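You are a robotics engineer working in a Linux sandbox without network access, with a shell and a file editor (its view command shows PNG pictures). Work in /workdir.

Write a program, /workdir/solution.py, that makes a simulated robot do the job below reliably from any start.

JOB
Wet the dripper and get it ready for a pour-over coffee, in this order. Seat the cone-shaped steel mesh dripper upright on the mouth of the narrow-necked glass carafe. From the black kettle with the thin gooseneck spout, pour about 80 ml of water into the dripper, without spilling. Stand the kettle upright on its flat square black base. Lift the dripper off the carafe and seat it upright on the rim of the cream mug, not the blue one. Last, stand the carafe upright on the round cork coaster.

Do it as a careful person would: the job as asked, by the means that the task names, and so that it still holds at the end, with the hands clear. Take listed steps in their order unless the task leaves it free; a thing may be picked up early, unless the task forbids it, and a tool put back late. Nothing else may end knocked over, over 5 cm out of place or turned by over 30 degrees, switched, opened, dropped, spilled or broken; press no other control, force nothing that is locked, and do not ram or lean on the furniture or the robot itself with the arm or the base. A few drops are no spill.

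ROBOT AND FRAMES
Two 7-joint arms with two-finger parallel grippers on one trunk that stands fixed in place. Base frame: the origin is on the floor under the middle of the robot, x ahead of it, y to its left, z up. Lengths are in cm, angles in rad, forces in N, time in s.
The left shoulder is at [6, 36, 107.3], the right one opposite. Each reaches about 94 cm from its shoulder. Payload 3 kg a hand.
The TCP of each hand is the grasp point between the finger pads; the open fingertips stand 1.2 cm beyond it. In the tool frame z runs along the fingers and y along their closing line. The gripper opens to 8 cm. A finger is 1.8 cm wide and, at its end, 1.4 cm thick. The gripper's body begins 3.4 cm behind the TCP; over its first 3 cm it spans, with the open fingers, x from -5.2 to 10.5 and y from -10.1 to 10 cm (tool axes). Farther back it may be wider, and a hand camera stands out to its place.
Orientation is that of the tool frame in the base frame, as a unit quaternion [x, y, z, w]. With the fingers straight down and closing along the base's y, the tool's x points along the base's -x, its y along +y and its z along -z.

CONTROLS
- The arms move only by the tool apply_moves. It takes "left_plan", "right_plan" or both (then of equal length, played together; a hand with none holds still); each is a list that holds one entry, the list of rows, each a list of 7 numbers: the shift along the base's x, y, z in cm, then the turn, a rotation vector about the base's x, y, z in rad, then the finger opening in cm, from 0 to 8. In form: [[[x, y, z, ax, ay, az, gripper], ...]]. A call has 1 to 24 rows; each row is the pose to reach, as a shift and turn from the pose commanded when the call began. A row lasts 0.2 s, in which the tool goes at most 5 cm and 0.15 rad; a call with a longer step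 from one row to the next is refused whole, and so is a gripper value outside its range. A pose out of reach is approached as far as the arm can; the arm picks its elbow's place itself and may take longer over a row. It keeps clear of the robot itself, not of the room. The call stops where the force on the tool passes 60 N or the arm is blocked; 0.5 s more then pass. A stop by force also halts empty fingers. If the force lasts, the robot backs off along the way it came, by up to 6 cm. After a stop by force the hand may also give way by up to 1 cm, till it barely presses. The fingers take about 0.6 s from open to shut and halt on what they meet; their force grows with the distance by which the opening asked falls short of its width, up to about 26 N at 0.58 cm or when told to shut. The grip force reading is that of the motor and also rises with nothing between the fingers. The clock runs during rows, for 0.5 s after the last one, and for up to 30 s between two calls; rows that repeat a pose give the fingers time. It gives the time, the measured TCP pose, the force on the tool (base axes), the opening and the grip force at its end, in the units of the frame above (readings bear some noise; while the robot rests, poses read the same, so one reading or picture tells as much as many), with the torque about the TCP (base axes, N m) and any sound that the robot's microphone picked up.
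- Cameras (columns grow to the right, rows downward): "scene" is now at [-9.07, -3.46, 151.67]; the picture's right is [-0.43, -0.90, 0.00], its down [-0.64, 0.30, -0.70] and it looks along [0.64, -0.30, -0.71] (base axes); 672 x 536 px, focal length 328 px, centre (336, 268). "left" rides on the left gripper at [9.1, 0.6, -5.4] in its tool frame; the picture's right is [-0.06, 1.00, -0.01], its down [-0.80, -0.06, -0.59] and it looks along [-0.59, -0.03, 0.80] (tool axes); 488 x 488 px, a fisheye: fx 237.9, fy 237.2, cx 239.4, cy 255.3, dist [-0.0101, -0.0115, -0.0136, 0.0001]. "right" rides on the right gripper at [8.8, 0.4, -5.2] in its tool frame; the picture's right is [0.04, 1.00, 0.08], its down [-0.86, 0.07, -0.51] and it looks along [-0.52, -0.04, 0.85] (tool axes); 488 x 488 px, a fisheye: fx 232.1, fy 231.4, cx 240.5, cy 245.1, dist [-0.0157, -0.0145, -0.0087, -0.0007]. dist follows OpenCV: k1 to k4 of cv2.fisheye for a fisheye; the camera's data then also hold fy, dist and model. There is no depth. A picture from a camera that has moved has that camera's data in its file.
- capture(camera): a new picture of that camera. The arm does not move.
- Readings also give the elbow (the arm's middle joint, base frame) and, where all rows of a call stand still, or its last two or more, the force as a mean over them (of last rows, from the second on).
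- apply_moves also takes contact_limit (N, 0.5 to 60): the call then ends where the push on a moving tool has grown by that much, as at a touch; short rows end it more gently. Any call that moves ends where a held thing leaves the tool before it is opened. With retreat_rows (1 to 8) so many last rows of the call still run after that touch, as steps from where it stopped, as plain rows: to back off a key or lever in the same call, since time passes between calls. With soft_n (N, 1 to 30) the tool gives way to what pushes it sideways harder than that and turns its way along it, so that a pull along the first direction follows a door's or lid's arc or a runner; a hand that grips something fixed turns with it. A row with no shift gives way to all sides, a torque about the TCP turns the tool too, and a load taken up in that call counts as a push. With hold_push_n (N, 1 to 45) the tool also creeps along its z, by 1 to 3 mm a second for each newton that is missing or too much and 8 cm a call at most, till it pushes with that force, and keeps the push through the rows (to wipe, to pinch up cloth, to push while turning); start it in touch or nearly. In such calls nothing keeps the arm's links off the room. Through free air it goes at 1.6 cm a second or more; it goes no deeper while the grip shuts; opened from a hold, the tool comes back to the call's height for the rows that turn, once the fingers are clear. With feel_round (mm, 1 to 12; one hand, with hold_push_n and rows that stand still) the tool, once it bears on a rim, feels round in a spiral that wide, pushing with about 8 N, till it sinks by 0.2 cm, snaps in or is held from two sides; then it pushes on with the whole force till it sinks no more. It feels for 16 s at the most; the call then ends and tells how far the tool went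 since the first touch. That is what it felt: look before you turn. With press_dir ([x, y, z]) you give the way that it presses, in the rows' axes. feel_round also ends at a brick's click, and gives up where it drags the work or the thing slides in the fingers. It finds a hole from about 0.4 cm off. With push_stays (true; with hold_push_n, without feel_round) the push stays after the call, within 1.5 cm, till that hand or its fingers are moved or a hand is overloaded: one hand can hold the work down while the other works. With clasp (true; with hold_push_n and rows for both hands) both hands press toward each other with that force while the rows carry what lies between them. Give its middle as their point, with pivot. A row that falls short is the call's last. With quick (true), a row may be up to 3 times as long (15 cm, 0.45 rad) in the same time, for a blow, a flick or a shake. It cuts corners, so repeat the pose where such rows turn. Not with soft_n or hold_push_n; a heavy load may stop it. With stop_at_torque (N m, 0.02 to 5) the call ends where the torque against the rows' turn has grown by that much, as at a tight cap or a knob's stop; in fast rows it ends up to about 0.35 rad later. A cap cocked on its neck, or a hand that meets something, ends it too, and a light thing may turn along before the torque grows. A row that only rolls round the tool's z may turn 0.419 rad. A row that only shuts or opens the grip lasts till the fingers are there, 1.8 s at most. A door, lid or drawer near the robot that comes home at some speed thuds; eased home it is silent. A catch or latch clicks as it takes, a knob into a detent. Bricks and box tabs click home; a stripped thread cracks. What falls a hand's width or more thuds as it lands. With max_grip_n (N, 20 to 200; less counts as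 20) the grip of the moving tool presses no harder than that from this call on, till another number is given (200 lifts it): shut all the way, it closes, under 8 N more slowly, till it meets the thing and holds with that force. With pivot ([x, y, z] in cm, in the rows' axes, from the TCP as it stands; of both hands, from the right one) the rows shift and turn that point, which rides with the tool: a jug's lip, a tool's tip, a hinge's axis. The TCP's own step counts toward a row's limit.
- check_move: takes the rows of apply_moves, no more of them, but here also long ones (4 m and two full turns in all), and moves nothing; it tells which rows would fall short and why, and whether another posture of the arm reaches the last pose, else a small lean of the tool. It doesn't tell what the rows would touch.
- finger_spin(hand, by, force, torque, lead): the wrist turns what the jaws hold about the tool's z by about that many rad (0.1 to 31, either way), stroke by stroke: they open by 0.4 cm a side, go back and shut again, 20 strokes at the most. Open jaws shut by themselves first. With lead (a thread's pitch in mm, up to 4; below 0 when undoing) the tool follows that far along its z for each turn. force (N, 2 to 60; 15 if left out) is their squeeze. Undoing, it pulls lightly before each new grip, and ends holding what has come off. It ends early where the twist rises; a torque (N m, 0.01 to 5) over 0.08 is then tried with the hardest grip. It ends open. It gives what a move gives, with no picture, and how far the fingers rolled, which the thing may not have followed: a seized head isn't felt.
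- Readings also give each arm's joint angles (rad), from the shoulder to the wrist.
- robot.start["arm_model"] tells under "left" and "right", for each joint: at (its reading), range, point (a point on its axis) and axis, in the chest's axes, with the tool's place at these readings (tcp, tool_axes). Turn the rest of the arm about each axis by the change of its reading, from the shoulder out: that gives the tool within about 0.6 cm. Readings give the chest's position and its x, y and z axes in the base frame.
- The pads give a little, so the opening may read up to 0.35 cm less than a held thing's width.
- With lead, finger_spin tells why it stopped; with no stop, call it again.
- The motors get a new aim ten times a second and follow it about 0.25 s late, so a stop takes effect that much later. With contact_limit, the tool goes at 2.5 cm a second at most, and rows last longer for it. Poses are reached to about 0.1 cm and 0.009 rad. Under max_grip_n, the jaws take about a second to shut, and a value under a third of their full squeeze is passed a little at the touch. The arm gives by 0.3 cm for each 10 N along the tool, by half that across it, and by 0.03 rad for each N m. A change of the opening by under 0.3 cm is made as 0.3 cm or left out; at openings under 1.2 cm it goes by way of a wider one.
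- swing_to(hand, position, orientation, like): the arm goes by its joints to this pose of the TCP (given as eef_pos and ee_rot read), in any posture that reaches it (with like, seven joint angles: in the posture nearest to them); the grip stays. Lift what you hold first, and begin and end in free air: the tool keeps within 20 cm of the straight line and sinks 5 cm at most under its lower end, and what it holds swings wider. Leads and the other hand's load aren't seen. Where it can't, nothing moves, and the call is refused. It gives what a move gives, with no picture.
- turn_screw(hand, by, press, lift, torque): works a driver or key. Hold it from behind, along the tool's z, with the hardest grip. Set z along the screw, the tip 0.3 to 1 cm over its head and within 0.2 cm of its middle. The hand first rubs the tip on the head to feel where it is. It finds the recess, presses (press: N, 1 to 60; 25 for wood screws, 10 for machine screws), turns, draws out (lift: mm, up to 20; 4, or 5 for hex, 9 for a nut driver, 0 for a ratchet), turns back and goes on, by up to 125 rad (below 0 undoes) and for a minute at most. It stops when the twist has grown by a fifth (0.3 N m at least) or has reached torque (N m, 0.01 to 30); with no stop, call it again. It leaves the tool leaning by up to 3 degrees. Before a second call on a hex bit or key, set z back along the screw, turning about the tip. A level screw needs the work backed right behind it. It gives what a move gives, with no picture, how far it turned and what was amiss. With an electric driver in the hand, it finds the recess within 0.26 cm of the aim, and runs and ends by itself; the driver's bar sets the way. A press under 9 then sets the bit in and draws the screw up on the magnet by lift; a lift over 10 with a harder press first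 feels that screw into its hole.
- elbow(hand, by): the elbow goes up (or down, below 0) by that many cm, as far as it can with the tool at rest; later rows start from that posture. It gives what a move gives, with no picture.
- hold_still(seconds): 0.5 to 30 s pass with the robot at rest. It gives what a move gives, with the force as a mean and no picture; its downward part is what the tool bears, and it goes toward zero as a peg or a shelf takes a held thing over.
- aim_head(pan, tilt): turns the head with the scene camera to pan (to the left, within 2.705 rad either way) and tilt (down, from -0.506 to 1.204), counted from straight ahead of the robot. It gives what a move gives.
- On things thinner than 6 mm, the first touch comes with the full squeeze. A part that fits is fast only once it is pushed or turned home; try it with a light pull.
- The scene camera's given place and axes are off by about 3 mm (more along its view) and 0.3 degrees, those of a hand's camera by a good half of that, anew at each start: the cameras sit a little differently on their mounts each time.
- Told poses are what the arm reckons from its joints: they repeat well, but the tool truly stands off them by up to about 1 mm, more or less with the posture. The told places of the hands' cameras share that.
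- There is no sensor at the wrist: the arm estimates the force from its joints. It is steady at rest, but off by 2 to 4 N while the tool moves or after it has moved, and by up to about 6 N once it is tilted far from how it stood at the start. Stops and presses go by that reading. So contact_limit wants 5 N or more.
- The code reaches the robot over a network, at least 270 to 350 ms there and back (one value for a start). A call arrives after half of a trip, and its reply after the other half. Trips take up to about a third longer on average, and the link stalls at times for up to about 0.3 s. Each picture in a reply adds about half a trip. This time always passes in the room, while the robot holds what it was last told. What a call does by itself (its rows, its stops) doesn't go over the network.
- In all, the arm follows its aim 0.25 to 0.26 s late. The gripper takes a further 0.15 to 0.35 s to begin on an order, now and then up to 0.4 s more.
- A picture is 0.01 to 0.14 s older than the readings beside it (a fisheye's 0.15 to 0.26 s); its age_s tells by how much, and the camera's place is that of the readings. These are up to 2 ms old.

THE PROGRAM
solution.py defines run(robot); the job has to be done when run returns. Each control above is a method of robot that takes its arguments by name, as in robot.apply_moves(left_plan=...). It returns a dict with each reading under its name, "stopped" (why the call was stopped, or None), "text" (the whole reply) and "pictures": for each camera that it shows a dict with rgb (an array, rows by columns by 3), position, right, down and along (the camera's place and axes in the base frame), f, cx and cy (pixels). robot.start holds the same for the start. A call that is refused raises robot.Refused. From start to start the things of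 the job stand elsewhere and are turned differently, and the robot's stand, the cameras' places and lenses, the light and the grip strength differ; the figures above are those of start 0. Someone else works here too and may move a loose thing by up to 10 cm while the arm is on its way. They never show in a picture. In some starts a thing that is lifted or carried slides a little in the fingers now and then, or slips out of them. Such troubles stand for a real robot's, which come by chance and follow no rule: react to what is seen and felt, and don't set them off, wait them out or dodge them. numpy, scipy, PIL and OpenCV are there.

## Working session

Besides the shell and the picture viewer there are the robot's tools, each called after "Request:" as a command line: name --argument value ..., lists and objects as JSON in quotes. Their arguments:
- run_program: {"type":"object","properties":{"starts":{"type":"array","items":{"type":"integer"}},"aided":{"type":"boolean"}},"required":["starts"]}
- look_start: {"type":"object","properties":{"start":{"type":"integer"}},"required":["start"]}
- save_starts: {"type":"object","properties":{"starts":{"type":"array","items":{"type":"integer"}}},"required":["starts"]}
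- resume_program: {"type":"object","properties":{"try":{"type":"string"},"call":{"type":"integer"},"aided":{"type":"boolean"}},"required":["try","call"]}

Start 0 reads:
t: 0.0
left_eef_pos: [48.41, -3.56, 119.28]
left_ee_rot: [-0.001, 1.0, 0.0, 0.0]
left_wrist_force: [0.0, 0.0, 0.0]
left_torque: [0.0, 0.0, 0.0]
left_gripper_width: 7.99
left_grip_force: 0.1
left_joint angles: [0.668, 0.054, 0.084, 1.689, -0.005, 1.4, 0.754]
left_elbow: [13.28, 29.3, 138.41]
right_eef_pos: [34.57, -38.3, 115.43]
right_ee_rot: [0.001, 1.0, -0.001, 0.0]
right_wrist_force: [0.0, 0.0, 0.0]
right_torque: [0.0, 0.0, 0.0]
right_gripper_width: 7.99
right_grip_force: 0.1
right_joint angles: [-0.017, -0.89, -0.045, 2.608, -0.037, 1.424, -0.038]
right_elbow: [-13.4, -35.97, 133.6]
chest position: [-0.02, 0.03, 107.3]
chest axes: [[1.0, 0.0, 0.0], [0.0, 1.0, 0.0], [0.0, 0.0, 1.0]]
head pan, tilt: [-0.44, 0.789]
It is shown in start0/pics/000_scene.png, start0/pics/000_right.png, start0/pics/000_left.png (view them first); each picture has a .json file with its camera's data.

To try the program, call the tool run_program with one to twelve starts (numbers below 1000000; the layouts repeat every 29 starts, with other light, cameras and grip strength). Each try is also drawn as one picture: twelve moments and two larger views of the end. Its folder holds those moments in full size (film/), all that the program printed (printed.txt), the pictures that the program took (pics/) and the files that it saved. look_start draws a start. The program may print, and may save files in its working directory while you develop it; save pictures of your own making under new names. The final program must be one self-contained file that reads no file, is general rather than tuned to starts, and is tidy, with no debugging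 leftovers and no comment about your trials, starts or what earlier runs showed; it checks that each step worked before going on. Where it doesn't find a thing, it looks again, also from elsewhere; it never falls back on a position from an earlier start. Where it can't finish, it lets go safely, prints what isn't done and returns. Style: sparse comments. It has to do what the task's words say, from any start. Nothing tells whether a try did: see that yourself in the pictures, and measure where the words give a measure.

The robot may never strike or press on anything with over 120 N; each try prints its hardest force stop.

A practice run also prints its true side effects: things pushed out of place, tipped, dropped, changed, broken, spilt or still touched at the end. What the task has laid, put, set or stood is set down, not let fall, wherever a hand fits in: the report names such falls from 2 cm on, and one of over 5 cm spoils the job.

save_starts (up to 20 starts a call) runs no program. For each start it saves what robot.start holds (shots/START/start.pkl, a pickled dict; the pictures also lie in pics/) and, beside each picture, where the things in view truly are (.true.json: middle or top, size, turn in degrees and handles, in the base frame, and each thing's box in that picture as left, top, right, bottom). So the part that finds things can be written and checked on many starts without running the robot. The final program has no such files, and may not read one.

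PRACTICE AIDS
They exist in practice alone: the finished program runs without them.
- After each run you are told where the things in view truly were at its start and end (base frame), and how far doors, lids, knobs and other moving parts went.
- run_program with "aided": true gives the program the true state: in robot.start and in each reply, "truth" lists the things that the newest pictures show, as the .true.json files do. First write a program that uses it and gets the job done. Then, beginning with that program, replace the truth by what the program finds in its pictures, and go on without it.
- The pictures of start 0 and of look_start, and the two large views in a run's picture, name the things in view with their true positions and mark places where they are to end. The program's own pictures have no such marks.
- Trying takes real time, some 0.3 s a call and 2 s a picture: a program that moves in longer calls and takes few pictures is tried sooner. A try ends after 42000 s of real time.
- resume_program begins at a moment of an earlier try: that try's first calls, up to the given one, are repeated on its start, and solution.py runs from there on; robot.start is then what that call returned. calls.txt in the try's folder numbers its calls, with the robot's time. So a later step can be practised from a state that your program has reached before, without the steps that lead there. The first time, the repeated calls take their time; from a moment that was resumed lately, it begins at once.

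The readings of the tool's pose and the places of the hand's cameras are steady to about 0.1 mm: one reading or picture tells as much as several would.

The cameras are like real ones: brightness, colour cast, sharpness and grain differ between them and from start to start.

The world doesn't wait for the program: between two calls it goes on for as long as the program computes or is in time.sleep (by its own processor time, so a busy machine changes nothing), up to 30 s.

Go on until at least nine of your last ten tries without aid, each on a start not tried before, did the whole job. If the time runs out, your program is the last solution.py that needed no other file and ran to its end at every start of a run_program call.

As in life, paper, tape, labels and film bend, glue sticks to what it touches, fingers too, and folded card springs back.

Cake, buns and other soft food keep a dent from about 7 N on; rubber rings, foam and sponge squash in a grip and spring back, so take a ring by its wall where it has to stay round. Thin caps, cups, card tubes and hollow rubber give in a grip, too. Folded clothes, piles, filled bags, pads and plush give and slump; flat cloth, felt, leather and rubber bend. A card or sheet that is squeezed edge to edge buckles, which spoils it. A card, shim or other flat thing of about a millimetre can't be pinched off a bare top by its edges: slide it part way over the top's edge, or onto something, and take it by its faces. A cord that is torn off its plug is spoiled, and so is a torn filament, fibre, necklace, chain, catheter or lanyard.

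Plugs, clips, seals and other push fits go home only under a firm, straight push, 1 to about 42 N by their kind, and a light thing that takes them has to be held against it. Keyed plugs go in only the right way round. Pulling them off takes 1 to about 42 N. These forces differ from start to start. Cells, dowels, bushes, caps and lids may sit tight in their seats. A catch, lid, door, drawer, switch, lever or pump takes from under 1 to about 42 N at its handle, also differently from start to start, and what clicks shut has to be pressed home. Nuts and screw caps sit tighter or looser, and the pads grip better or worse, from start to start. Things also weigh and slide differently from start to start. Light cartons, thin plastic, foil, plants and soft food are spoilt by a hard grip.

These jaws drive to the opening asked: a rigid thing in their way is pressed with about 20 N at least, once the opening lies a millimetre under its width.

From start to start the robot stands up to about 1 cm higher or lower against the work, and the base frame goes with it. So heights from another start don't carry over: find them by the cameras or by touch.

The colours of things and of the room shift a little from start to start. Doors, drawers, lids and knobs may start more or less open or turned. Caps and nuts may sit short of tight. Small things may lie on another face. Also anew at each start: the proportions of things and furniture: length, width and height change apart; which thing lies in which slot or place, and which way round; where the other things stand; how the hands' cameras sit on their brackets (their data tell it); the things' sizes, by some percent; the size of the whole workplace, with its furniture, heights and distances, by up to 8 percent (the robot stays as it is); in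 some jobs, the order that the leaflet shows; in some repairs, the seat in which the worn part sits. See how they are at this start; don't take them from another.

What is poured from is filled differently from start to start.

```bash
cd /workdir; ls -laR . | head -50; cat start0/pics/*.json; nproc; free -g; python3 -c "import cv2, scipy, numpy; print(cv2.__version__, scipy.__version__, numpy.__version__)"; pip list 2>/dev/null
```

```text
.:
total 16
drwxr-xr-x  4 agent agent 4096 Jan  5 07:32 .
drwxr-xr-x 22 root  root  4096 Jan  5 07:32 ..
drwxr-xr-x  2 agent agent 4096 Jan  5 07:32 pics
drwxr-xr-x  3 agent agent 4096 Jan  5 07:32 start0

./pics:
total 8
drwxr-xr-x 2 agent agent 4096 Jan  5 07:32 .
drwxr-xr-x 4 agent agent 4096 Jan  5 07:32 ..

./start0:
total 12
drwxr-xr-x 3 agent agent 4096 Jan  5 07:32 .
drwxr-xr-x 4 agent agent 4096 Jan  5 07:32 ..
drwxr-xr-x 2 agent agent 4096 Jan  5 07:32 pics

./start0/pics:
total 1264
drwxr-xr-x 2 agent agent   4096 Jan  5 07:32 .
drwxr-xr-x 3 agent agent   4096 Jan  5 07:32 ..
-rw-r--r-- 1 agent agent    274 Jan  1  1970 000_left.json
-rw-r--r-- 1 agent agent 356047 Jan  1  1970 000_left.png
-rw-r--r-- 1 agent agent    277 Jan  1  1970 000_right.json
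-rw-r--r-- 1 agent agent 369513 Jan  1  1970 000_right.png
-rw-r--r-- 1 agent agent    197 Jan  1  1970 000_scene.json
-rw-r--r-- 1 agent agent 542715 Jan  1  1970 000_scene.png
{"position": [39.43, -3.09, 124.72], "right": [0.0594, 0.9981, 0.0128], "down": [0.8025, -0.0555, 0.5941], "along": [0.5937, -0.025, -0.8043], "f": 237.9, "cx": 239.4, "cy": 255.3, "fy": 237.2, "dist": [-0.0101, -0.0115, -0.0136, 0.0001], "model": "fisheye", "age_s": 0.204}{"position": [25.79, -37.77, 120.61], "right": [-0.0378, 0.9963, -0.0775], "down": [0.855, 0.0724, 0.5135], "along": [0.5172, -0.0468, -0.8546], "f": 232.1, "cx": 240.5, "cy": 245.1, "fy": 231.4, "dist": [-0.0157, -0.0145, -0.0087, -0.0007], "model": "fisheye", "age_s": 0.241}{"position": [-9.07, -3.46, 151.67], "right": [-0.4262, -0.9046, 0.0], "down": [-0.6422, 0.3026, -0.7043], "along": [0.6371, -0.3002, -0.7099], "f": 327.5, "cx": 336.0, "cy": 268.0, "age_s": 0.054}2
               total        used        free      shared  buff/cache   available
Mem:               3           0           3           0           0           3
Swap:              0           0           0
4.12.0 1.16.1 2.3.5
```

View /workdir/start0/pics/000_scene.png

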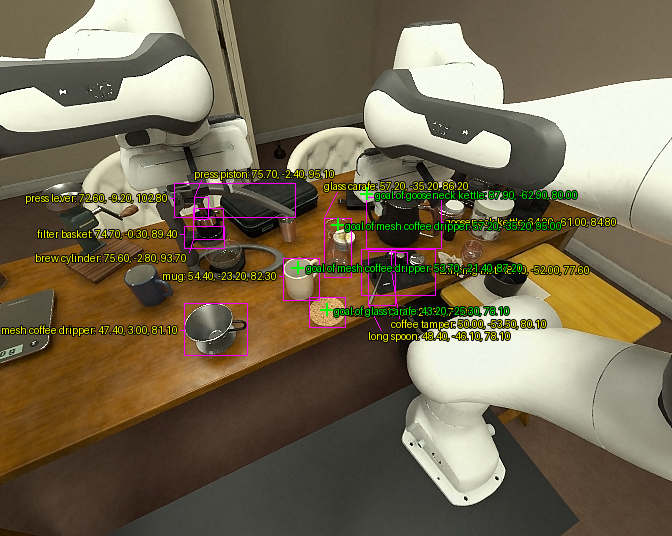

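View /workdir/start0/pics/000_right.png

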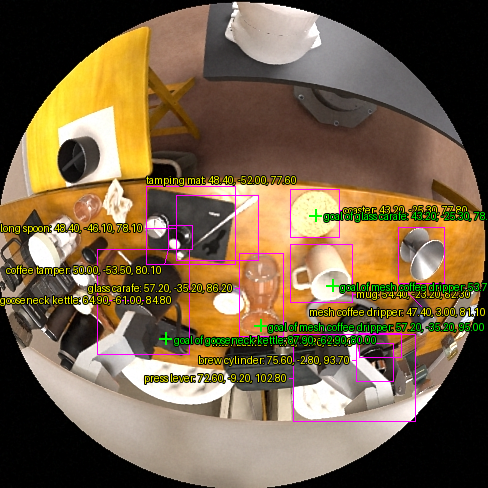

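View /workdir/start0/pics/000_left.png

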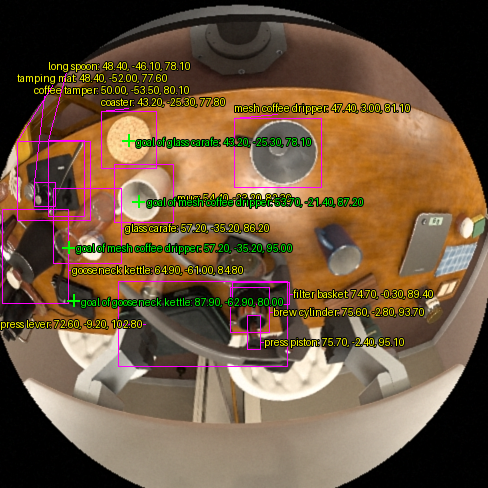

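Request:
save_starts --starts '[0,1,2,3,4,5,6,7,8,9,10,11,12,13,14,15,16,17,18,19]'

```text
shots/0: start.pkl, pics/000_scene.true.json, pics/000_right.true.json, pics/000_left.true.json
shots/1: start.pkl, pics/000_scene.true.json, pics/000_right.true.json, pics/000_left.true.json
shots/2: start.pkl, pics/000_scene.true.json, pics/000_right.true.json, pics/000_left.true.json
shots/3: start.pkl, pics/000_scene.true.json, pics/000_right.true.json, pics/000_left.true.json
shots/4: start.pkl, pics/000_scene.true.json, pics/000_right.true.json, pics/000_left.true.json
shots/5: start.pkl, pics/000_scene.true.json, pics/000_right.true.json, pics/000_left.true.json
shots/6: start.pkl, pics/000_scene.true.json, pics/000_right.true.json, pics/000_left.true.json
shots/7: start.pkl, pics/000_scene.true.json, pics/000_right.true.json, pics/000_left.true.json
shots/8: start.pkl, pics/000_scene.true.json, pics/000_right.true.json, pics/000_left.true.json
shots/9: start.pkl, pics/000_scene.true.json, pics/000_right.true.json, pics/000_left.true.json
shots/10: start.pkl, pics/000_scene.true.json, pics/000_right.true.json, pics/000_left.true.json
shots/11: start.pkl, pics/000_scene.true.json, pics/000_right.true.json, pics/000_left.true.json
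shots/12: start.pkl, pics/000_scene.true.json, pics/000_right.true.json, pics/000_left.true.json
shots/13: start.pkl, pics/000_scene.true.json, pics/000_right.true.json, pics/000_left.true.json
shots/14: start.pkl, pics/000_scene.true.json, pics/000_right.true.json, pics/000_left.true.json
shots/15: start.pkl, pics/000_scene.true.json, pics/000_right.true.json, pics/000_left.true.json
shots/16: start.pkl, pics/000_scene.true.json, pics/000_right.true.json, pics/000_left.true.json
shots/17: start.pkl, pics/000_scene.true.json, pics/000_right.true.json, pics/000_left.true.json
shots/18: start.pkl, pics/000_scene.true.json, pics/000_right.true.json, pics/000_left.true.json
shots/19: start.pkl, pics/000_scene.true.json, pics/000_right.true.json, pics/000_left.true.json
```

```bash
cd /workdir; ls shots/0/pics; python3 -m json.tool shots/0/pics/000_scene.true.json | tr -d ' \n' | sed 's/{"name/\n{"name/g'; echo; python3 -c "
import pickle
d=pickle.load(open('shots/0/start.pkl','rb'))
for k,v in d.items():
    if k=='pictures':
        for c,p in v.items(): print(c,{a:(b if a!='rgb' else b.shape) for a,b in p.items()})
    else: print(k,repr(v))
"
```

```text
000_left.json
000_left.png
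000_left.true.json
000_right.json
000_right.png
000_right.true.json
000_scene.json
000_scene.png
000_scene.true.json
{"time_s":0.0,"things":[
{"name":"meshcoffeedripper","centre":[47.4,3.0,81.1],"size":[14.6,11.0,7.4],"yaw":-109.0,"tilt":0,"foot_top_z":[77.4,84.8],"handles":[[45.2,-3.4,82.1]],"box":[184,303,247,355]},
{"name":"carafemouth","top":[57.2,-35.2,95.0],"size":[0.8,0.8],"yaw":-82.0},
{"name":"gooseneckkettle","centre":[64.9,-61.0,84.8],"size":[30.7,15.3,14.7],"yaw":-139.0,"tilt":0,"foot_top_z":[77.4,92.2],"handles":[[54.6,-69.8,86.2]],"box":[366,197,441,248]},
{"name":"kettlebase","top":[87.9,-62.9,80.0],"size":[2.1,2.1],"yaw":-88.0},
{"name":"creammugrim","top":[53.7,-21.4,87.2],"size":[1.2,1.2],"yaw":1.0},
{"name":"glasscarafe","centre":[57.2,-35.2,86.2],"size":[8.4,8.2,17.6],"yaw":-82.0,"tilt":0,"foot_top_z":[77.4,95.0],"box":[324,218,351,277]},
{"name":"coaster","top":[43.2,-25.3,78.1],"size":[8.2,8.2],"yaw":-94.0},
{"name":"presslever","centre":[72.6,-9.2,102.8],"handles":[[68.7,-17.8,101.2]],"moves":"turns","axis":[-0.91,0.42,0.0],"pivot":[77.9,2.3,103.7],"now":-0.0,"shut_open":[0.0,110.0],"box":[174,183,295,217]},
{"name":"presspiston","centre":[75.7,-2.4,95.1],"moves":"slides","axis":[0.0,0.0,1.0],"now":-0.0,"shut_open":[-0.1,8.9],"box":[194,197,208,219]},
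{"name":"brewcylinder","centre":[75.6,-2.8,93.7],"size":[7.6,6.5,6.6],"yaw":-114.0,"tilt":0,"foot_top_z":[90.4,97.0],"box":[193,208,223,239]},
{"name":"filterbasket","centre":[74.7,-0.3,89.4],"size":[12.3,7.4,4.6],"yaw":117.0,"tilt":0,"foot_top_z":[87.1,91.7],"handles":[[72.9,3.1,90.9]],"box":[184,226,224,248]},
{"name":"coaster","centre":[43.2,-25.3,77.8],"size":[10.3,10.3,0.6],"yaw":-94.0,"tilt":0,"foot_top_z":[77.4,78.1],"box":[309,297,345,327]},
{"name":"coffeetamper","centre":[50.0,-53.5,80.1],"size":[4.8,4.8,4.7],"yaw":-88.0,"tilt":0,"foot_top_z":[77.7,82.5],"box":[391,252,407,271]},
{"name":"mug","centre":[54.4,-23.2,82.3],"size":[12.1,8.0,9.8],"yaw":-69.0,"tilt":0,"foot_top_z":[77.4,87.2],"handles":[[56.3,-28.1,83.0]],"box":[283,258,319,300]},
{"name":"tampingmat","centre":[48.4,-52.0,77.6],"size":[19.1,15.4,0.3],"yaw":-98.0,"tilt":0,"foot_top_z":[77.4,77.7],"box":[361,249,435,295]},
{"name":"longspoon","centre":[48.4,-46.1,78.1],"size":[23.7,2.8,1.2],"yaw":-48.0,"tilt":0,"foot_top_z":[77.4,78.8],"box":[368,251,395,305]}]}
stopped None
text 't: 0.0\nleft_eef_pos: [48.41, -3.56, 119.28]\nleft_ee_rot: [-0.001, 1.0, 0.0, 0.0]\nleft_wrist_force: [0.0, 0.0, 0.0]\nleft_torque: [0.0, 0.0, 0.0]\nleft_gripper_width: 7.99\nleft_grip_force: 0.1\nleft_joint angles: [0.668, 0.054, 0.084, 1.689, -0.005, 1.4, 0.754]\nleft_elbow: [13.28, 29.3, 138.41]\nright_eef_pos: [34.57, -38.3, 115.43]\nright_ee_rot: [0.001, 1.0, -0.001, 0.0]\nright_wrist_force: [0.0, 0.0, 0.0]\nright_torque: [0.0, 0.0, 0.0]\nright_gripper_width: 7.99\nright_grip_force: 0.1\nright_joint angles: [-0.017, -0.89, -0.045, 2.608, -0.037, 1.424, -0.038]\nright_elbow: [-13.4, -35.97, 133.6]\nchest position: [-0.02, 0.03, 107.3]\nchest axes: [[1.0, 0.0, 0.0], [0.0, 1.0, 0.0], [0.0, 0.0, 1.0]]\nhead pan, tilt: [-0.44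, 0.789]'
t 0.0
left_eef_pos [48.41, -3.56, 119.28]
left_ee_rot [-0.001, 1.0, 0.0, 0.0]
left_wrist_force [0.0, 0.0, 0.0]
left_torque [0.0, 0.0, 0.0]
left_gripper_width 7.99
left_grip_force 0.1
left_joint angles [0.668, 0.054, 0.084, 1.689, -0.005, 1.4, 0.754]
left_elbow [13.28, 29.3, 138.41]
right_eef_pos [34.57, -38.3, 115.43]
right_ee_rot [0.001, 1.0, -0.001, 0.0]
right_wrist_force [0.0, 0.0, 0.0]
right_torque [0.0, 0.0, 0.0]
right_gripper_width 7.99
right_grip_force 0.1
right_joint angles [-0.017, -0.89, -0.045, 2.608, -0.037, 1.424, -0.038]
right_elbow [-13.4, -35.97, 133.6]
chest position [-0.02, 0.03, 107.3]
chest axes [[1.0, 0.0, 0.0], [0.0, 1.0, 0.0], [0.0, 0.0, 1.0]]
head pan, tilt [-0.44, 0.789]
scene {'position': array([ -9.07,  -3.46, 151.67]), 'right': array([-0.4262, -0.9046,  0.    ]), 'down': array([-0.6422,  0.3026, -0.7043]), 'along': array([ 0.6371, -0.3002, -0.7099]), 'f': 327.5, 'cx': 336.0, 'cy': 268.0, 'age_s': 0.054, 'rgb': (536, 672, 3)}
right {'position': array([ 25.79, -37.77, 120.61]), 'right': array([-0.0378,  0.9963, -0.0775]), 'down': array([0.855 , 0.0724, 0.5135]), 'along': array([ 0.5172, -0.0468, -0.8546]), 'f': 232.1, 'cx': 240.5, 'cy': 245.1, 'fy': 231.4, 'dist': array([-0.0157, -0.0145, -0.0087, -0.0007]), 'model': 'fisheye', 'age_s': 0.241, 'rgb': (488, 488, 3)}
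left {'position': array([ 39.43,  -3.09, 124.72]), 'right': array([0.0594, 0.9981, 0.0128]), 'down': array([ 0.8025, -0.0555,  0.5941]), 'along': array([ 0.5937, -0.025 , -0.8043]), 'f': 237.9, 'cx': 239.4, 'cy': 255.3, 'fy': 237.2, 'dist': array([-0.0101, -0.0115, -0.0136,  0.0001]), 'model': 'fisheye', 'age_s': 0.204, 'rgb': (488, 488, 3)}
arm_model {'left': {'at': [0.66898, 0.05376, 0.08412, 1.68913, -0.00471, 1.39888, 0.75468], 'range': [[-2.86234, 2.86234], [-1.72788, 1.72788], [-2.86234, 2.86234], [0.10472, 3.03687], [-2.86234, 2.86234], [-0.57596, 3.12414], [-3.64774, 2.07694]], 'point': [[6.0, 36.0, 0.0], [6.0, 36.0, 0.0], [7.33, 34.95, 31.55], [13.34, 29.31, 31.11], [41.98, 2.49, 32.68], [41.98, 2.49, 32.68], [48.4, -3.54, 21.98]], 'axis': [[0.0, 0.0, -1.0], [0.6202, 0.7845, 0.0], [-0.0421, 0.0333, -0.9986], [0.6837, 0.7297, -0.0045], [-0.7185, 0.6742, 0.171], [0.6843, 0.7292, 0.0001], [-0.0001, 0.0, 1.0]], 'slides': [False, False, False, False, False, False, False], 'tcp': [48.4, -3.54, 11.98], 'tool_axes': [[-1.0, -0.001, -0.0001], [-0.001, 1.0, 0.0], [0.0001, 0.0, -1.0]]}, 'right': {'at': [-0.01693, -0.89029, -0.04485, 2.607, -0.03683, 1.42419, -0.03822], 'range': [[-2.86234, 2.86234], [-1.72788, 1.72788], [-2.86234, 2.86234], [0.10472, 3.03687], [-2.86234, 2.86234], [-0.57596, 3.12414], [-3.64774, 2.07694]], 'point': [[6.0, -36.0, 0.0], [6.0, -36.0, 0.0], [-18.56, -35.58, 19.88], [-13.38, -36.04, 26.29], [25.77, -37.9, 28.84], [25.77, -37.9, 28.84], [34.57, -38.27, 18.14]], 'axis': [[0.0, 0.0, 1.0], [0.0169, 0.9999, 0.0], [-0.7771, 0.0132, 0.6292], [0.0452, 0.9984, 0.0349], [0.9885, -0.0396, -0.1459], [0.0398, 0.9992, -0.0015], [0.0001, -0.0015, -1.0]], 'slides': [False, False, False, False, False, False, False], 'tcp': [34.57, -38.28, 8.14], 'tool_axes': [[-1.0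, 0.0016, -0.0001], [0.0016, 1.0, -0.0015], [0.0001, -0.0015, -1.0]]}}
```

View /workdir/shots/0/pics/000_scene.png

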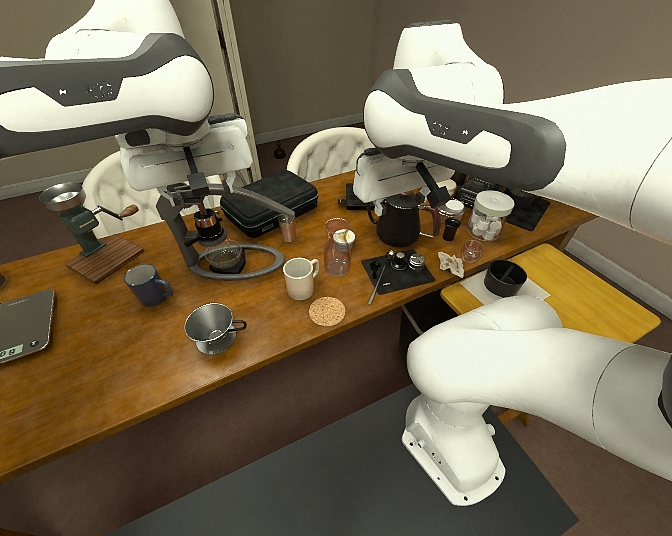

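Request:
save_starts --starts '[20,21,22,23,24,25,26,27,28,29,30,31,58]'

```text
shots/20: start.pkl, pics/000_scene.true.json, pics/000_right.true.json, pics/000_left.true.json
shots/21: start.pkl, pics/000_scene.true.json, pics/000_right.true.json, pics/000_left.true.json
shots/22: start.pkl, pics/000_scene.true.json, pics/000_right.true.json, pics/000_left.true.json
shots/23: start.pkl, pics/000_scene.true.json, pics/000_right.true.json, pics/000_left.true.json
shots/24: start.pkl, pics/000_scene.true.json, pics/000_right.true.json, pics/000_left.true.json
shots/25: start.pkl, pics/000_scene.true.json, pics/000_right.true.json, pics/000_left.true.json
shots/26: start.pkl, pics/000_scene.true.json, pics/000_right.true.json, pics/000_left.true.json
shots/27: start.pkl, pics/000_scene.true.json, pics/000_right.true.json, pics/000_left.true.json
shots/28: start.pkl, pics/000_scene.true.json, pics/000_right.true.json, pics/000_left.true.json
shots/29: start.pkl, pics/000_scene.true.json, pics/000_right.true.json, pics/000_left.true.json
shots/30: start.pkl, pics/000_scene.true.json, pics/000_right.true.json, pics/000_left.true.json
shots/31: start.pkl, pics/000_scene.true.json, pics/000_right.true.json, pics/000_left.true.json
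shots/58: start.pkl, pics/000_scene.true.json, pics/000_right.true.json, pics/000_left.true.json
```

```bash
cd /workdir; cat > tab.py <<'E'
import json,glob,pickle,sys,os
def things(s):
    T={}
    for c in ['scene','left','right']:
        for t in json.load(open(f'shots/{s}/pics/000_{c}.true.json'))['things']:
            n=t['name']+('_top' if 'top' in t else '')
            T[n]=t
    return T
if __name__=='__main__':
    S=sorted(int(x) for x in os.listdir('shots'))
    for n in ['mesh coffee dripper','glass carafe','gooseneck kettle','kettle base_top','mug','cream mug rim_top','coaster']:
        print(n)
        for s in S:
            t=things(s).get(n)
            if t is None: print(s,None); continue
            print(s,t.get('centre',t.get('top')),t['size'],t['yaw'],t.get('foot_top_z',''),t.get('handles',''))
E
python3 tab.py
```

```text
mesh coffee dripper
0 [47.4, 3.0, 81.1] [14.6, 11.0, 7.4] -109.0 [77.4, 84.8] [[45.2, -3.4, 82.1]]
1 [48.8, 8.6, 78.0] [14.0, 10.6, 7.0] 88.0 [74.4, 81.5] [[49.0, 15.1, 78.9]]
2 [36.4, 18.1, 76.2] [13.8, 10.5, 7.0] -117.0 [72.7, 79.7] [[33.6, 12.3, 77.1]]
3 [37.5, 11.8, 80.1] [14.4, 10.9, 7.3] 9.0 [76.5, 83.8] [[44.1, 12.9, 81.1]]
4 [39.5, -3.5, 77.8] [14.2, 10.7, 7.1] 27.0 [74.2, 81.4] [[45.4, -0.5, 78.7]]
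5 [40.5, 6.4, 76.3] [13.9, 10.5, 7.0] -136.0 [72.8, 79.8] [[35.8, 1.9, 77.3]]
6 [44.7, -6.4, 78.7] [14.2, 10.7, 7.1] 3.0 [75.1, 82.3] [[51.4, -6.1, 79.6]]
7 [42.4, 12.5, 77.6] [13.9, 10.5, 7.0] -137.0 [74.1, 81.1] [[37.7, 8.0, 78.5]]
8 [41.3, 7.8, 76.5] [14.0, 10.6, 7.0] -10.0 [73.0, 80.0] [[47.7, 6.7, 77.4]]
9 [46.9, 8.0, 76.4] [13.9, 10.5, 7.0] 88.0 [72.9, 79.9] [[47.1, 14.4, 77.3]]
10 [33.8, 12.1, 79.2] [14.4, 10.9, 7.3] -101.0 [75.6, 82.8] [[32.5, 5.5, 80.2]]
11 [42.6, -2.7, 76.5] [13.8, 10.4, 7.0] -36.0 [73.1, 80.0] [[47.8, -6.5, 77.4]]
12 [43.3, 3.7, 76.8] [13.9, 10.5, 7.0] -82.0 [73.3, 80.3] [[44.2, -2.7, 77.8]]
13 [41.2, 1.6, 80.8] [14.4, 10.9, 7.3] -80.0 [77.2, 84.5] [[42.4, -5.0, 81.8]]
14 [40.5, -4.6, 81.2] [14.6, 11.0, 7.3] -110.0 [77.5, 84.9] [[38.2, -11.0, 82.1]]
15 [44.2, -11.5, 76.8] [13.8, 10.4, 6.9] -113.0 [73.3, 80.3] [[41.7, -17.4, 77.7]]
16 [42.5, 9.8, 78.4] [14.2, 10.7, 7.1] 2.0 [74.8, 82.0] [[49.1, 10.1, 79.3]]
17 [41.0, 6.8, 78.7] [14.2, 10.7, 7.1] -53.0 [75.2, 82.3] [[45.0, 1.6, 79.7]]
18 [38.5, 4.0, 80.5] [14.4, 10.9, 7.3] 33.0 [76.9, 84.1] [[44.1, 7.7, 81.5]]
19 [45.3, 0.6, 76.5] [13.8, 10.4, 7.0] -142.0 [73.1, 80.0] [[40.3, -3.4, 77.4]]
20 [42.9, 7.9, 80.9] [14.5, 11.0, 7.3] -132.0 [77.2, 84.5] [[38.3, 2.9, 81.8]]
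21 [44.8, -5.0, 75.7] [13.8, 10.4, 7.0] -101.0 [72.2, 79.2] [[43.6, -11.4, 76.6]]
22 [38.7, 1.3, 77.7] [14.2, 10.7, 7.1] -136.0 [74.1, 81.2] [[34.0, -3.3, 78.6]]
23 [42.8, 10.2, 80.8] [14.4, 10.9, 7.3] -180.0 [77.2, 84.4] [[36.0, 10.2, 81.8]]
24 [44.9, -2.8, 80.0] [14.5, 10.9, 7.3] -2.0 [76.4, 83.7] [[51.6, -3.0, 81.0]]
25 [50.7, 4.8, 78.0] [14.2, 10.7, 7.1] 84.0 [74.4, 81.5] [[51.4, 11.4, 78.9]]
26 [37.9, 6.2, 77.2] [13.8, 10.4, 7.0] 74.0 [73.8, 80.7] [[39.8, 12.4, 78.1]]
27 [39.3, 15.3, 78.1] [14.2, 10.7, 7.1] 116.0 [74.6, 81.7] [[36.4, 21.2, 79.1]]
28 [43.0, 9.4, 76.0] [13.8, 10.4, 7.0] 147.0 [72.5, 79.4] [[37.6, 13.0, 76.9]]
29 [47.4, 3.0, 81.1] [14.6, 11.0, 7.4] -109.0 [77.4, 84.8] [[45.2, -3.4, 82.1]]
30 [48.8, 8.6, 78.0] [14.0, 10.6, 7.0] 88.0 [74.4, 81.5] [[49.0, 15.1, 78.9]]
31 [36.4, 18.1, 76.2] [13.8, 10.5, 7.0] -117.0 [72.7, 79.7] [[33.6, 12.3, 77.1]]
58 [47.4, 3.0, 81.1] [14.6, 11.0, 7.4] -109.0 [77.4, 84.8] [[45.2, -3.4, 82.1]]
glass carafe
0 [57.2, -35.2, 86.2] [8.4, 8.2, 17.6] -82.0 [77.4, 95.0] 
1 [59.8, -27.5, 82.9] [8.1, 7.9, 16.8] -95.0 [74.4, 91.3] 
2 [51.7, -27.1, 81.1] [8.0, 7.8, 16.6] -91.0 [72.7, 89.4] 
3 [46.2, -30.2, 85.2] [8.3, 8.1, 17.4] -96.0 [76.5, 93.9] 
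4 [45.3, -42.4, 82.8] [8.2, 8.0, 17.1] -97.0 [74.2, 91.3] 
5 [52.2, -35.5, 81.2] [8.0, 7.8, 16.7] -80.0 [72.8, 89.6] 
6 [53.7, -35.3, 83.7] [8.2, 8.0, 17.1] -86.0 [75.1, 92.2] 
7 [52.9, -30.0, 82.5] [8.0, 7.8, 16.7] -80.0 [74.1, 90.8] 
8 [47.2, -38.2, 81.4] [8.0, 7.8, 16.8] -112.0 [73.0, 89.8] 
9 [56.2, -34.2, 81.2] [8.0, 7.8, 16.7] -100.0 [72.9, 89.6] 
10 [43.8, -27.9, 84.3] [8.3, 8.1, 17.4] -100.0 [75.6, 93.0] 
11 [54.0, -30.9, 81.4] [8.0, 7.8, 16.6] -82.0 [73.1, 89.7] 
12 [50.8, -26.9, 81.7] [8.0, 7.8, 16.7] -103.0 [73.3, 90.1] 
13 [49.4, -35.0, 85.9] [8.3, 8.1, 17.4] -106.0 [77.2, 94.6] 
14 [55.5, -31.5, 86.3] [8.4, 8.2, 17.6] -77.0 [77.5, 95.1] 
15 [44.8, -41.9, 81.6] [7.9, 7.7, 16.6] -99.0 [73.3, 89.9] 
16 [51.2, -40.9, 83.4] [8.2, 8.0, 17.1] -107.0 [74.8, 91.9] 
17 [55.4, -32.2, 83.7] [8.2, 8.0, 17.1] -86.0 [75.2, 92.3] 
18 [48.5, -36.3, 85.6] [8.3, 8.1, 17.4] -76.0 [76.9, 94.3] 
19 [55.2, -38.7, 81.4] [8.0, 7.8, 16.6] -71.0 [73.1, 89.7] 
20 [49.3, -42.6, 86.0] [8.4, 8.1, 17.5] -79.0 [77.2, 94.7] 
21 [52.8, -31.9, 80.6] [8.0, 7.8, 16.6] -86.0 [72.2, 88.9] 
22 [48.7, -33.3, 82.6] [8.2, 8.0, 17.1] -81.0 [74.1, 91.2] 
23 [40.5, -27.8, 85.9] [8.3, 8.1, 17.4] 112.0 [77.2, 94.6] 
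24 [49.4, -43.7, 85.1] [8.3, 8.1, 17.4] -102.0 [76.4, 93.8] 
25 [52.2, -42.7, 82.9] [8.2, 8.0, 17.1] -102.0 [74.4, 91.5] 
26 [50.1, -28.5, 82.1] [8.0, 7.8, 16.6] -77.0 [73.8, 90.4] 
27 [50.1, -36.2, 83.1] [8.2, 8.0, 17.1] -78.0 [74.6, 91.7] 
28 [51.1, -39.9, 80.8] [8.0, 7.8, 16.6] -87.0 [72.5, 89.1] 
29 [57.2, -35.2, 86.2] [8.4, 8.2, 17.6] -81.0 [77.4, 95.0] 
30 [59.8, -27.5, 82.9] [8.1, 7.9, 16.8] -95.0 [74.4, 91.3] 
31 [51.7, -27.1, 81.1] [8.0, 7.8, 16.6] -91.0 [72.7, 89.4] 
58 [57.2, -35.2, 86.2] [8.4, 8.2, 17.6] -81.0 [77.4, 95.0] 
gooseneck kettle
0 [64.9, -61.0, 84.8] [30.7, 15.3, 14.7] -139.0 [77.4, 92.2] [[54.6, -69.8, 86.2]]
1 [67.9, -53.0, 81.5] [29.4, 14.7, 14.1] -138.0 [74.4, 88.5] [[58.3, -61.8, 82.8]]
2 [60.9, -52.0, 79.7] [29.1, 14.5, 13.9] -140.0 [72.7, 86.7] [[51.1, -60.3, 81.0]]
3 [57.1, -55.5, 83.8] [30.3, 15.1, 14.5] -136.0 [76.5, 91.0] [[47.4, -64.9, 85.1]]
4 [47.6, -70.8, 81.4] [29.8, 14.9, 14.3] -149.0 [74.2, 88.6] [[36.3, -77.7, 82.7]]
5 [61.7, -59.8, 79.9] [29.2, 14.6, 14.0] -130.0 [72.8, 86.9] [[53.4, -69.7, 81.2]]
6 [59.9, -61.7, 82.3] [29.8, 14.9, 14.3] -143.0 [75.1, 89.5] [[49.3, -69.6, 83.6]]
7 [62.8, -55.0, 81.1] [29.2, 14.6, 14.0] -136.0 [74.1, 88.1] [[53.5, -64.0, 82.4]]
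8 [53.9, -63.6, 80.0] [29.3, 14.7, 14.1] -145.0 [73.0, 87.0] [[43.2, -71.0, 81.3]]
9 [64.8, -60.5, 79.9] [29.2, 14.6, 14.0] -152.0 [72.9, 86.9] [[53.3, -66.6, 81.2]]
10 [49.1, -56.7, 82.9] [30.3, 15.1, 14.5] -150.0 [75.6, 90.1] [[37.5, -63.5, 84.2]]
11 [61.6, -56.9, 80.0] [29.0, 14.5, 13.9] -147.0 [73.1, 87.0] [[50.8, -64.0, 81.3]]
12 [59.7, -52.1, 80.3] [29.2, 14.6, 14.0] -149.0 [73.3, 87.3] [[48.6, -58.7, 81.7]]
13 [54.6, -63.6, 84.5] [30.3, 15.1, 14.5] -148.0 [77.2, 91.7] [[43.2, -70.6, 85.8]]
14 [66.8, -56.8, 84.9] [30.7, 15.3, 14.7] -135.0 [77.5, 92.2] [[57.2, -66.4, 86.3]]
15 [49.3, -68.0, 80.3] [28.9, 14.5, 13.9] -150.0 [73.3, 87.2] [[38.2, -74.5, 81.6]]
16 [58.4, -66.3, 82.0] [29.8, 14.9, 14.3] -143.0 [74.8, 89.1] [[47.9, -74.3, 83.3]]
17 [64.5, -59.4, 82.3] [29.8, 14.9, 14.3] -136.0 [75.2, 89.5] [[55.0, -68.6, 83.7]]
18 [56.0, -62.0, 84.2] [30.3, 15.1, 14.5] -142.0 [76.9, 91.4] [[45.5, -70.4, 85.5]]
19 [63.2, -63.5, 80.0] [29.0, 14.5, 13.9] -147.0 [73.1, 87.0] [[52.3, -70.4, 81.3]]
20 [56.2, -69.9, 84.5] [30.5, 15.2, 14.6] -164.0 [77.2, 91.9] [[43.2, -73.6, 85.9]]
21 [62.7, -57.2, 79.2] [29.0, 14.5, 13.9] -134.0 [72.2, 86.2] [[53.7, -66.5, 80.5]]
22 [52.9, -60.3, 81.3] [29.8, 14.9, 14.3] -145.0 [74.1, 88.4] [[42.2, -68.0, 82.6]]
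23 [60.0, -61.4, 84.5] [30.4, 15.2, 14.6] -146.0 [77.2, 91.7] [[48.8, -68.9, 85.8]]
24 [53.2, -71.9, 83.7] [30.4, 15.2, 14.6] -152.0 [76.4, 91.0] [[41.3, -78.2, 85.0]]
25 [58.3, -70.9, 81.5] [29.8, 14.9, 14.3] -155.0 [74.4, 88.7] [[46.3, -76.6, 82.9]]
26 [57.3, -54.3, 80.7] [29.0, 14.5, 13.9] -136.0 [73.8, 87.7] [[48.0, -63.2, 82.0]]
27 [55.6, -62.1, 81.7] [29.8, 14.9, 14.3] -143.0 [74.6, 88.9] [[45.1, -70.1, 83.1]]
28 [58.1, -65.2, 79.4] [29.0, 14.5, 13.9] -134.0 [72.5, 86.4] [[49.1, -74.4, 80.8]]
29 [64.9, -61.0, 84.8] [30.7, 15.3, 14.7] -139.0 [77.4, 92.2] [[54.6, -69.8, 86.2]]
30 [67.9, -53.0, 81.5] [29.4, 14.7, 14.1] -138.0 [74.4, 88.5] [[58.3, -61.8, 82.8]]
31 [60.9, -52.0, 79.7] [29.1, 14.5, 13.9] -140.0 [72.7, 86.7] [[51.1, -60.3, 81.0]]
58 [64.9, -61.0, 84.8] [30.7, 15.3, 14.7] -139.0 [77.4, 92.2] [[54.6, -69.8, 86.2]]
kettle base_top
0 [87.9, -62.9, 80.0] [2.1, 2.1] -88.0  
1 [90.3, -52.9, 76.9] [2.0, 2.0] -85.0  
2 [83.0, -51.6, 75.2] [1.9, 1.9] -85.0  
3 [79.8, -55.3, 79.1] [2.0, 2.0] -84.0  
4 [70.4, -75.1, 76.8] [2.0, 2.0] -97.0  
5 [83.7, -62.1, 75.3] [2.0, 2.0] -86.0  
6 [82.5, -64.4, 77.7] [2.0, 2.0] -92.0  
7 [84.8, -56.4, 76.6] [2.0, 2.0] -86.0  
8 [74.9, -67.5, 75.4] [2.0, 2.0] -93.0  
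9 [86.1, -60.8, 75.3] [2.0, 2.0] -86.0  
10 [72.0, -58.3, 78.1] [2.0, 2.0] -91.0  
11 [82.8, -57.8, 75.5] [1.9, 1.9] -88.0  
12 [81.1, -52.7, 75.8] [2.0, 2.0] -86.0  
13 [77.9, -65.4, 79.8] [2.0, 2.0] -91.0  
14 [88.4, -57.2, 80.1] [2.1, 2.1] -84.0  
15 [70.8, -72.7, 75.8] [1.9, 1.9] -97.0  
16 [81.1, -69.9, 77.3] [2.0, 2.0] -92.0  
17 [87.7, -58.6, 77.7] [2.0, 2.0] -84.0  
18 [78.6, -65.1, 79.4] [2.0, 2.0] -91.0  
19 [84.9, -65.2, 75.5] [1.9, 1.9] -89.0  
20 [77.4, -74.3, 79.8] [2.0, 2.0] -96.0  
21 [85.3, -56.9, 74.7] [1.9, 1.9] -84.0  
22 [76.0, -62.9, 76.6] [2.0, 2.0] -92.0  
23 [82.1, -61.8, 79.7] [2.0, 2.0] -88.0  
24 [76.1, -75.6, 78.9] [2.0, 2.0] -96.0  
25 [80.2, -74.4, 76.9] [2.0, 2.0] -95.0  
26 [79.9, -56.1, 76.2] [1.9, 1.9] -87.0  
27 [77.9, -65.6, 77.1] [2.0, 2.0] -93.0  
28 [80.4, -68.8, 74.9] [1.9, 1.9] -91.0  
29 [87.9, -62.9, 80.0] [2.1, 2.1] -88.0  
30 [90.3, -52.9, 76.9] [2.0, 2.0] -85.0  
31 [83.0, -51.6, 75.2] [1.9, 1.9] -85.0  
58 [87.9, -62.9, 80.0] [2.1, 2.1] -88.0  
mug
0 [54.4, -23.2, 82.3] [12.1, 8.0, 9.8] -69.0 [77.4, 87.2] [[56.3, -28.1, 83.0]]
1 [56.5, -16.5, 79.1] [11.5, 7.7, 9.4] -86.0 [74.4, 83.8] [[56.9, -21.5, 79.8]]
2 [52.2, -14.7, 77.4] [11.4, 7.6, 9.3] -78.0 [72.7, 82.0] [[53.3, -19.6, 78.0]]
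3 [45.8, -15.9, 81.3] [11.9, 7.9, 9.7] -95.0 [76.5, 86.2] [[45.3, -21.1, 82.0]]
4 [44.3, -32.9, 79.0] [11.7, 7.8, 9.5] -114.0 [74.2, 83.8] [[42.2, -37.5, 79.7]]
5 [53.1, -23.8, 77.5] [11.5, 7.6, 9.3] -88.0 [72.8, 82.2] [[53.2, -28.8, 78.1]]
6 [53.4, -21.6, 79.9] [11.7, 7.8, 9.5] -77.0 [75.1, 84.7] [[54.5, -26.6, 80.6]]
7 [53.0, -17.4, 78.8] [11.5, 7.6, 9.3] -82.0 [74.1, 83.4] [[53.7, -22.3, 79.4]]
8 [63.3, 10.1, 77.6] [11.5, 7.7, 9.4] -133.0 [73.0, 82.3] [[59.9, 6.4, 78.3]]
9 [66.3, 14.7, 77.5] [11.5, 7.6, 9.3] -126.0 [72.9, 82.2] [[63.3, 10.6, 78.2]]
10 None
11 None
12 [50.5, -14.4, 78.0] [11.5, 7.6, 9.3] -99.0 [73.3, 82.7] [[49.8, -19.3, 78.6]]
13 [47.7, -22.4, 82.0] [11.9, 7.9, 9.7] -104.0 [77.2, 86.9] [[46.4, -27.5, 82.7]]
14 [52.8, -19.1, 82.4] [12.1, 8.0, 9.8] -90.0 [77.5, 87.3] [[52.8, -24.4, 83.1]]
15 [64.7, 4.4, 77.9] [11.4, 7.6, 9.2] -137.0 [73.3, 82.6] [[61.1, 1.0, 78.6]]
16 None
17 [55.1, -20.9, 79.9] [11.7, 7.8, 9.5] -97.0 [75.2, 84.7] [[54.5, -26.0, 80.6]]
18 [47.8, -22.3, 81.7] [11.9, 7.9, 9.7] -85.0 [76.9, 86.6] [[48.2, -27.5, 82.4]]
19 None
20 [70.2, 6.8, 82.1] [12.0, 8.0, 9.7] -136.0 [77.2, 87.0] [[66.4, 3.1, 82.8]]
21 [50.7, -20.9, 76.9] [11.4, 7.6, 9.3] -84.0 [72.2, 81.5] [[51.3, -25.8, 77.5]]
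22 None
23 [63.5, 17.2, 82.0] [11.9, 7.9, 9.7] -128.0 [77.2, 86.9] [[60.2, 13.1, 82.7]]
24 None
25 [71.3, 4.8, 79.1] [11.7, 7.8, 9.5] -135.0 [74.4, 83.9] [[67.7, 1.1, 79.8]]
26 None
27 [52.1, -22.0, 79.3] [11.7, 7.8, 9.5] -105.0 [74.6, 84.1] [[50.7, -27.0, 80.0]]
28 None
29 [54.4, -23.2, 82.3] [12.1, 8.0, 9.8] -69.0 [77.4, 87.2] [[56.3, -28.1, 83.0]]
30 [56.5, -16.5, 79.1] [11.5, 7.7, 9.4] -86.0 [74.4, 83.8] [[56.9, -21.5, 79.8]]
31 [61.6, 23.0, 77.4] [11.4, 7.6, 9.3] -125.0 [72.7, 82.0] [[58.7, 18.9, 78.0]]
58 [54.4, -23.2, 82.3] [12.1, 8.0, 9.8] -69.0 [77.4, 87.2] [[56.3, -28.1, 83.0]]
cream mug rim_top
0 [53.7, -21.4, 87.2] [1.2, 1.2] 1.0  
1 [56.4, -14.6, 83.8] [1.2, 1.2] -16.0  
2 [51.8, -12.9, 82.0] [1.2, 1.2] -8.0  
3 [46.0, -14.0, 86.2] [1.2, 1.2] -25.0  
4 [45.0, -31.2, 83.7] [1.2, 1.2] -44.0  
5 [53.0, -21.9, 82.2] [1.2, 1.2] -18.0  
6 [53.0, -19.8, 84.6] [1.2, 1.2] -7.0  
7 [52.7, -15.6, 83.4] [1.2, 1.2] -12.0  
8 [40.8, -9.9, 82.3] [1.2, 1.2] -65.0  
9 [53.1, -22.1, 82.2] [1.2, 1.2] -8.0  
10 [34.5, -4.7, 85.2] [1.2, 1.2] -92.0  
11 [52.5, -17.4, 82.3] [1.2, 1.2] -10.0  
12 [50.8, -12.6, 82.6] [1.2, 1.2] -29.0  
13 [48.2, -20.6, 86.9] [1.2, 1.2] -34.0  
14 [52.8, -17.2, 87.3] [1.2, 1.2] -20.0  
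15 [46.1, -28.8, 82.5] [1.2, 1.2] -39.0  
16 [55.1, -26.1, 84.3] [1.2, 1.2] -13.0  
17 [55.3, -19.1, 84.7] [1.2, 1.2] -27.0  
18 [47.6, -20.4, 86.5] [1.2, 1.2] -15.0  
19 [54.5, -23.6, 82.3] [1.2, 1.2] -14.0  
20 [53.0, -28.8, 86.9] [1.2, 1.2] -16.0  
21 [50.5, -19.1, 81.5] [1.2, 1.2] -14.0  
22 [47.0, -18.3, 83.6] [1.2, 1.2] -17.0  
23 [50.9, -19.1, 86.8] [1.2, 1.2] -5.0  
24 [49.5, -29.9, 86.1] [1.2, 1.2] -29.0  
25 [41.8, -22.7, 83.9] [1.2, 1.2] 60.0  
26 [46.0, -9.7, 83.0] [1.2, 1.2] -114.0  
27 [52.5, -20.2, 84.1] [1.2, 1.2] -35.0  
28 [54.3, -27.4, 81.7] [1.2, 1.2] -19.0  
29 [53.7, -21.4, 87.2] [1.2, 1.2] 1.0  
30 [56.4, -14.6, 83.8] [1.2, 1.2] -16.0  
31 [51.8, -12.9, 82.0] [1.2, 1.2] -8.0  
58 [53.7, -21.4, 87.2] [1.2, 1.2] 1.0  
coaster
0 [43.2, -25.3, 77.8] [10.3, 10.3, 0.6] -94.0 [77.4, 78.1] 
1 [46.3, -17.9, 74.7] [9.8, 9.8, 0.6] -102.0 [74.4, 75.0] 
2 None
3 None
4 None
5 None
6 None
7 [41.6, -17.8, 74.4] [9.8, 9.8, 0.6] -32.0 [74.1, 74.7] 
8 None
9 None
10 None
11 None
12 None
13 None
14 None
15 None
16 None
17 None
18 [37.0, -21.3, 77.2] [10.2, 10.2, 0.6] -172.0 [76.9, 77.5] 
19 None
20 [37.6, -29.8, 77.5] [10.2, 10.2, 0.6] -4.0 [77.2, 77.9] 
21 None
22 None
23 None
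24 None
25 [41.3, -34.5, 74.7] [10.0, 10.0, 0.6] 175.0 [74.4, 75.0] 
26 None
27 None
28 [40.5, -31.2, 72.8] [9.7, 9.7, 0.6] -78.0 [72.5, 73.1] 
29 None
30 [46.3, -17.9, 74.7] [9.8, 9.8, 0.6] -102.0 [74.4, 75.0] 
31 None
58 None
```

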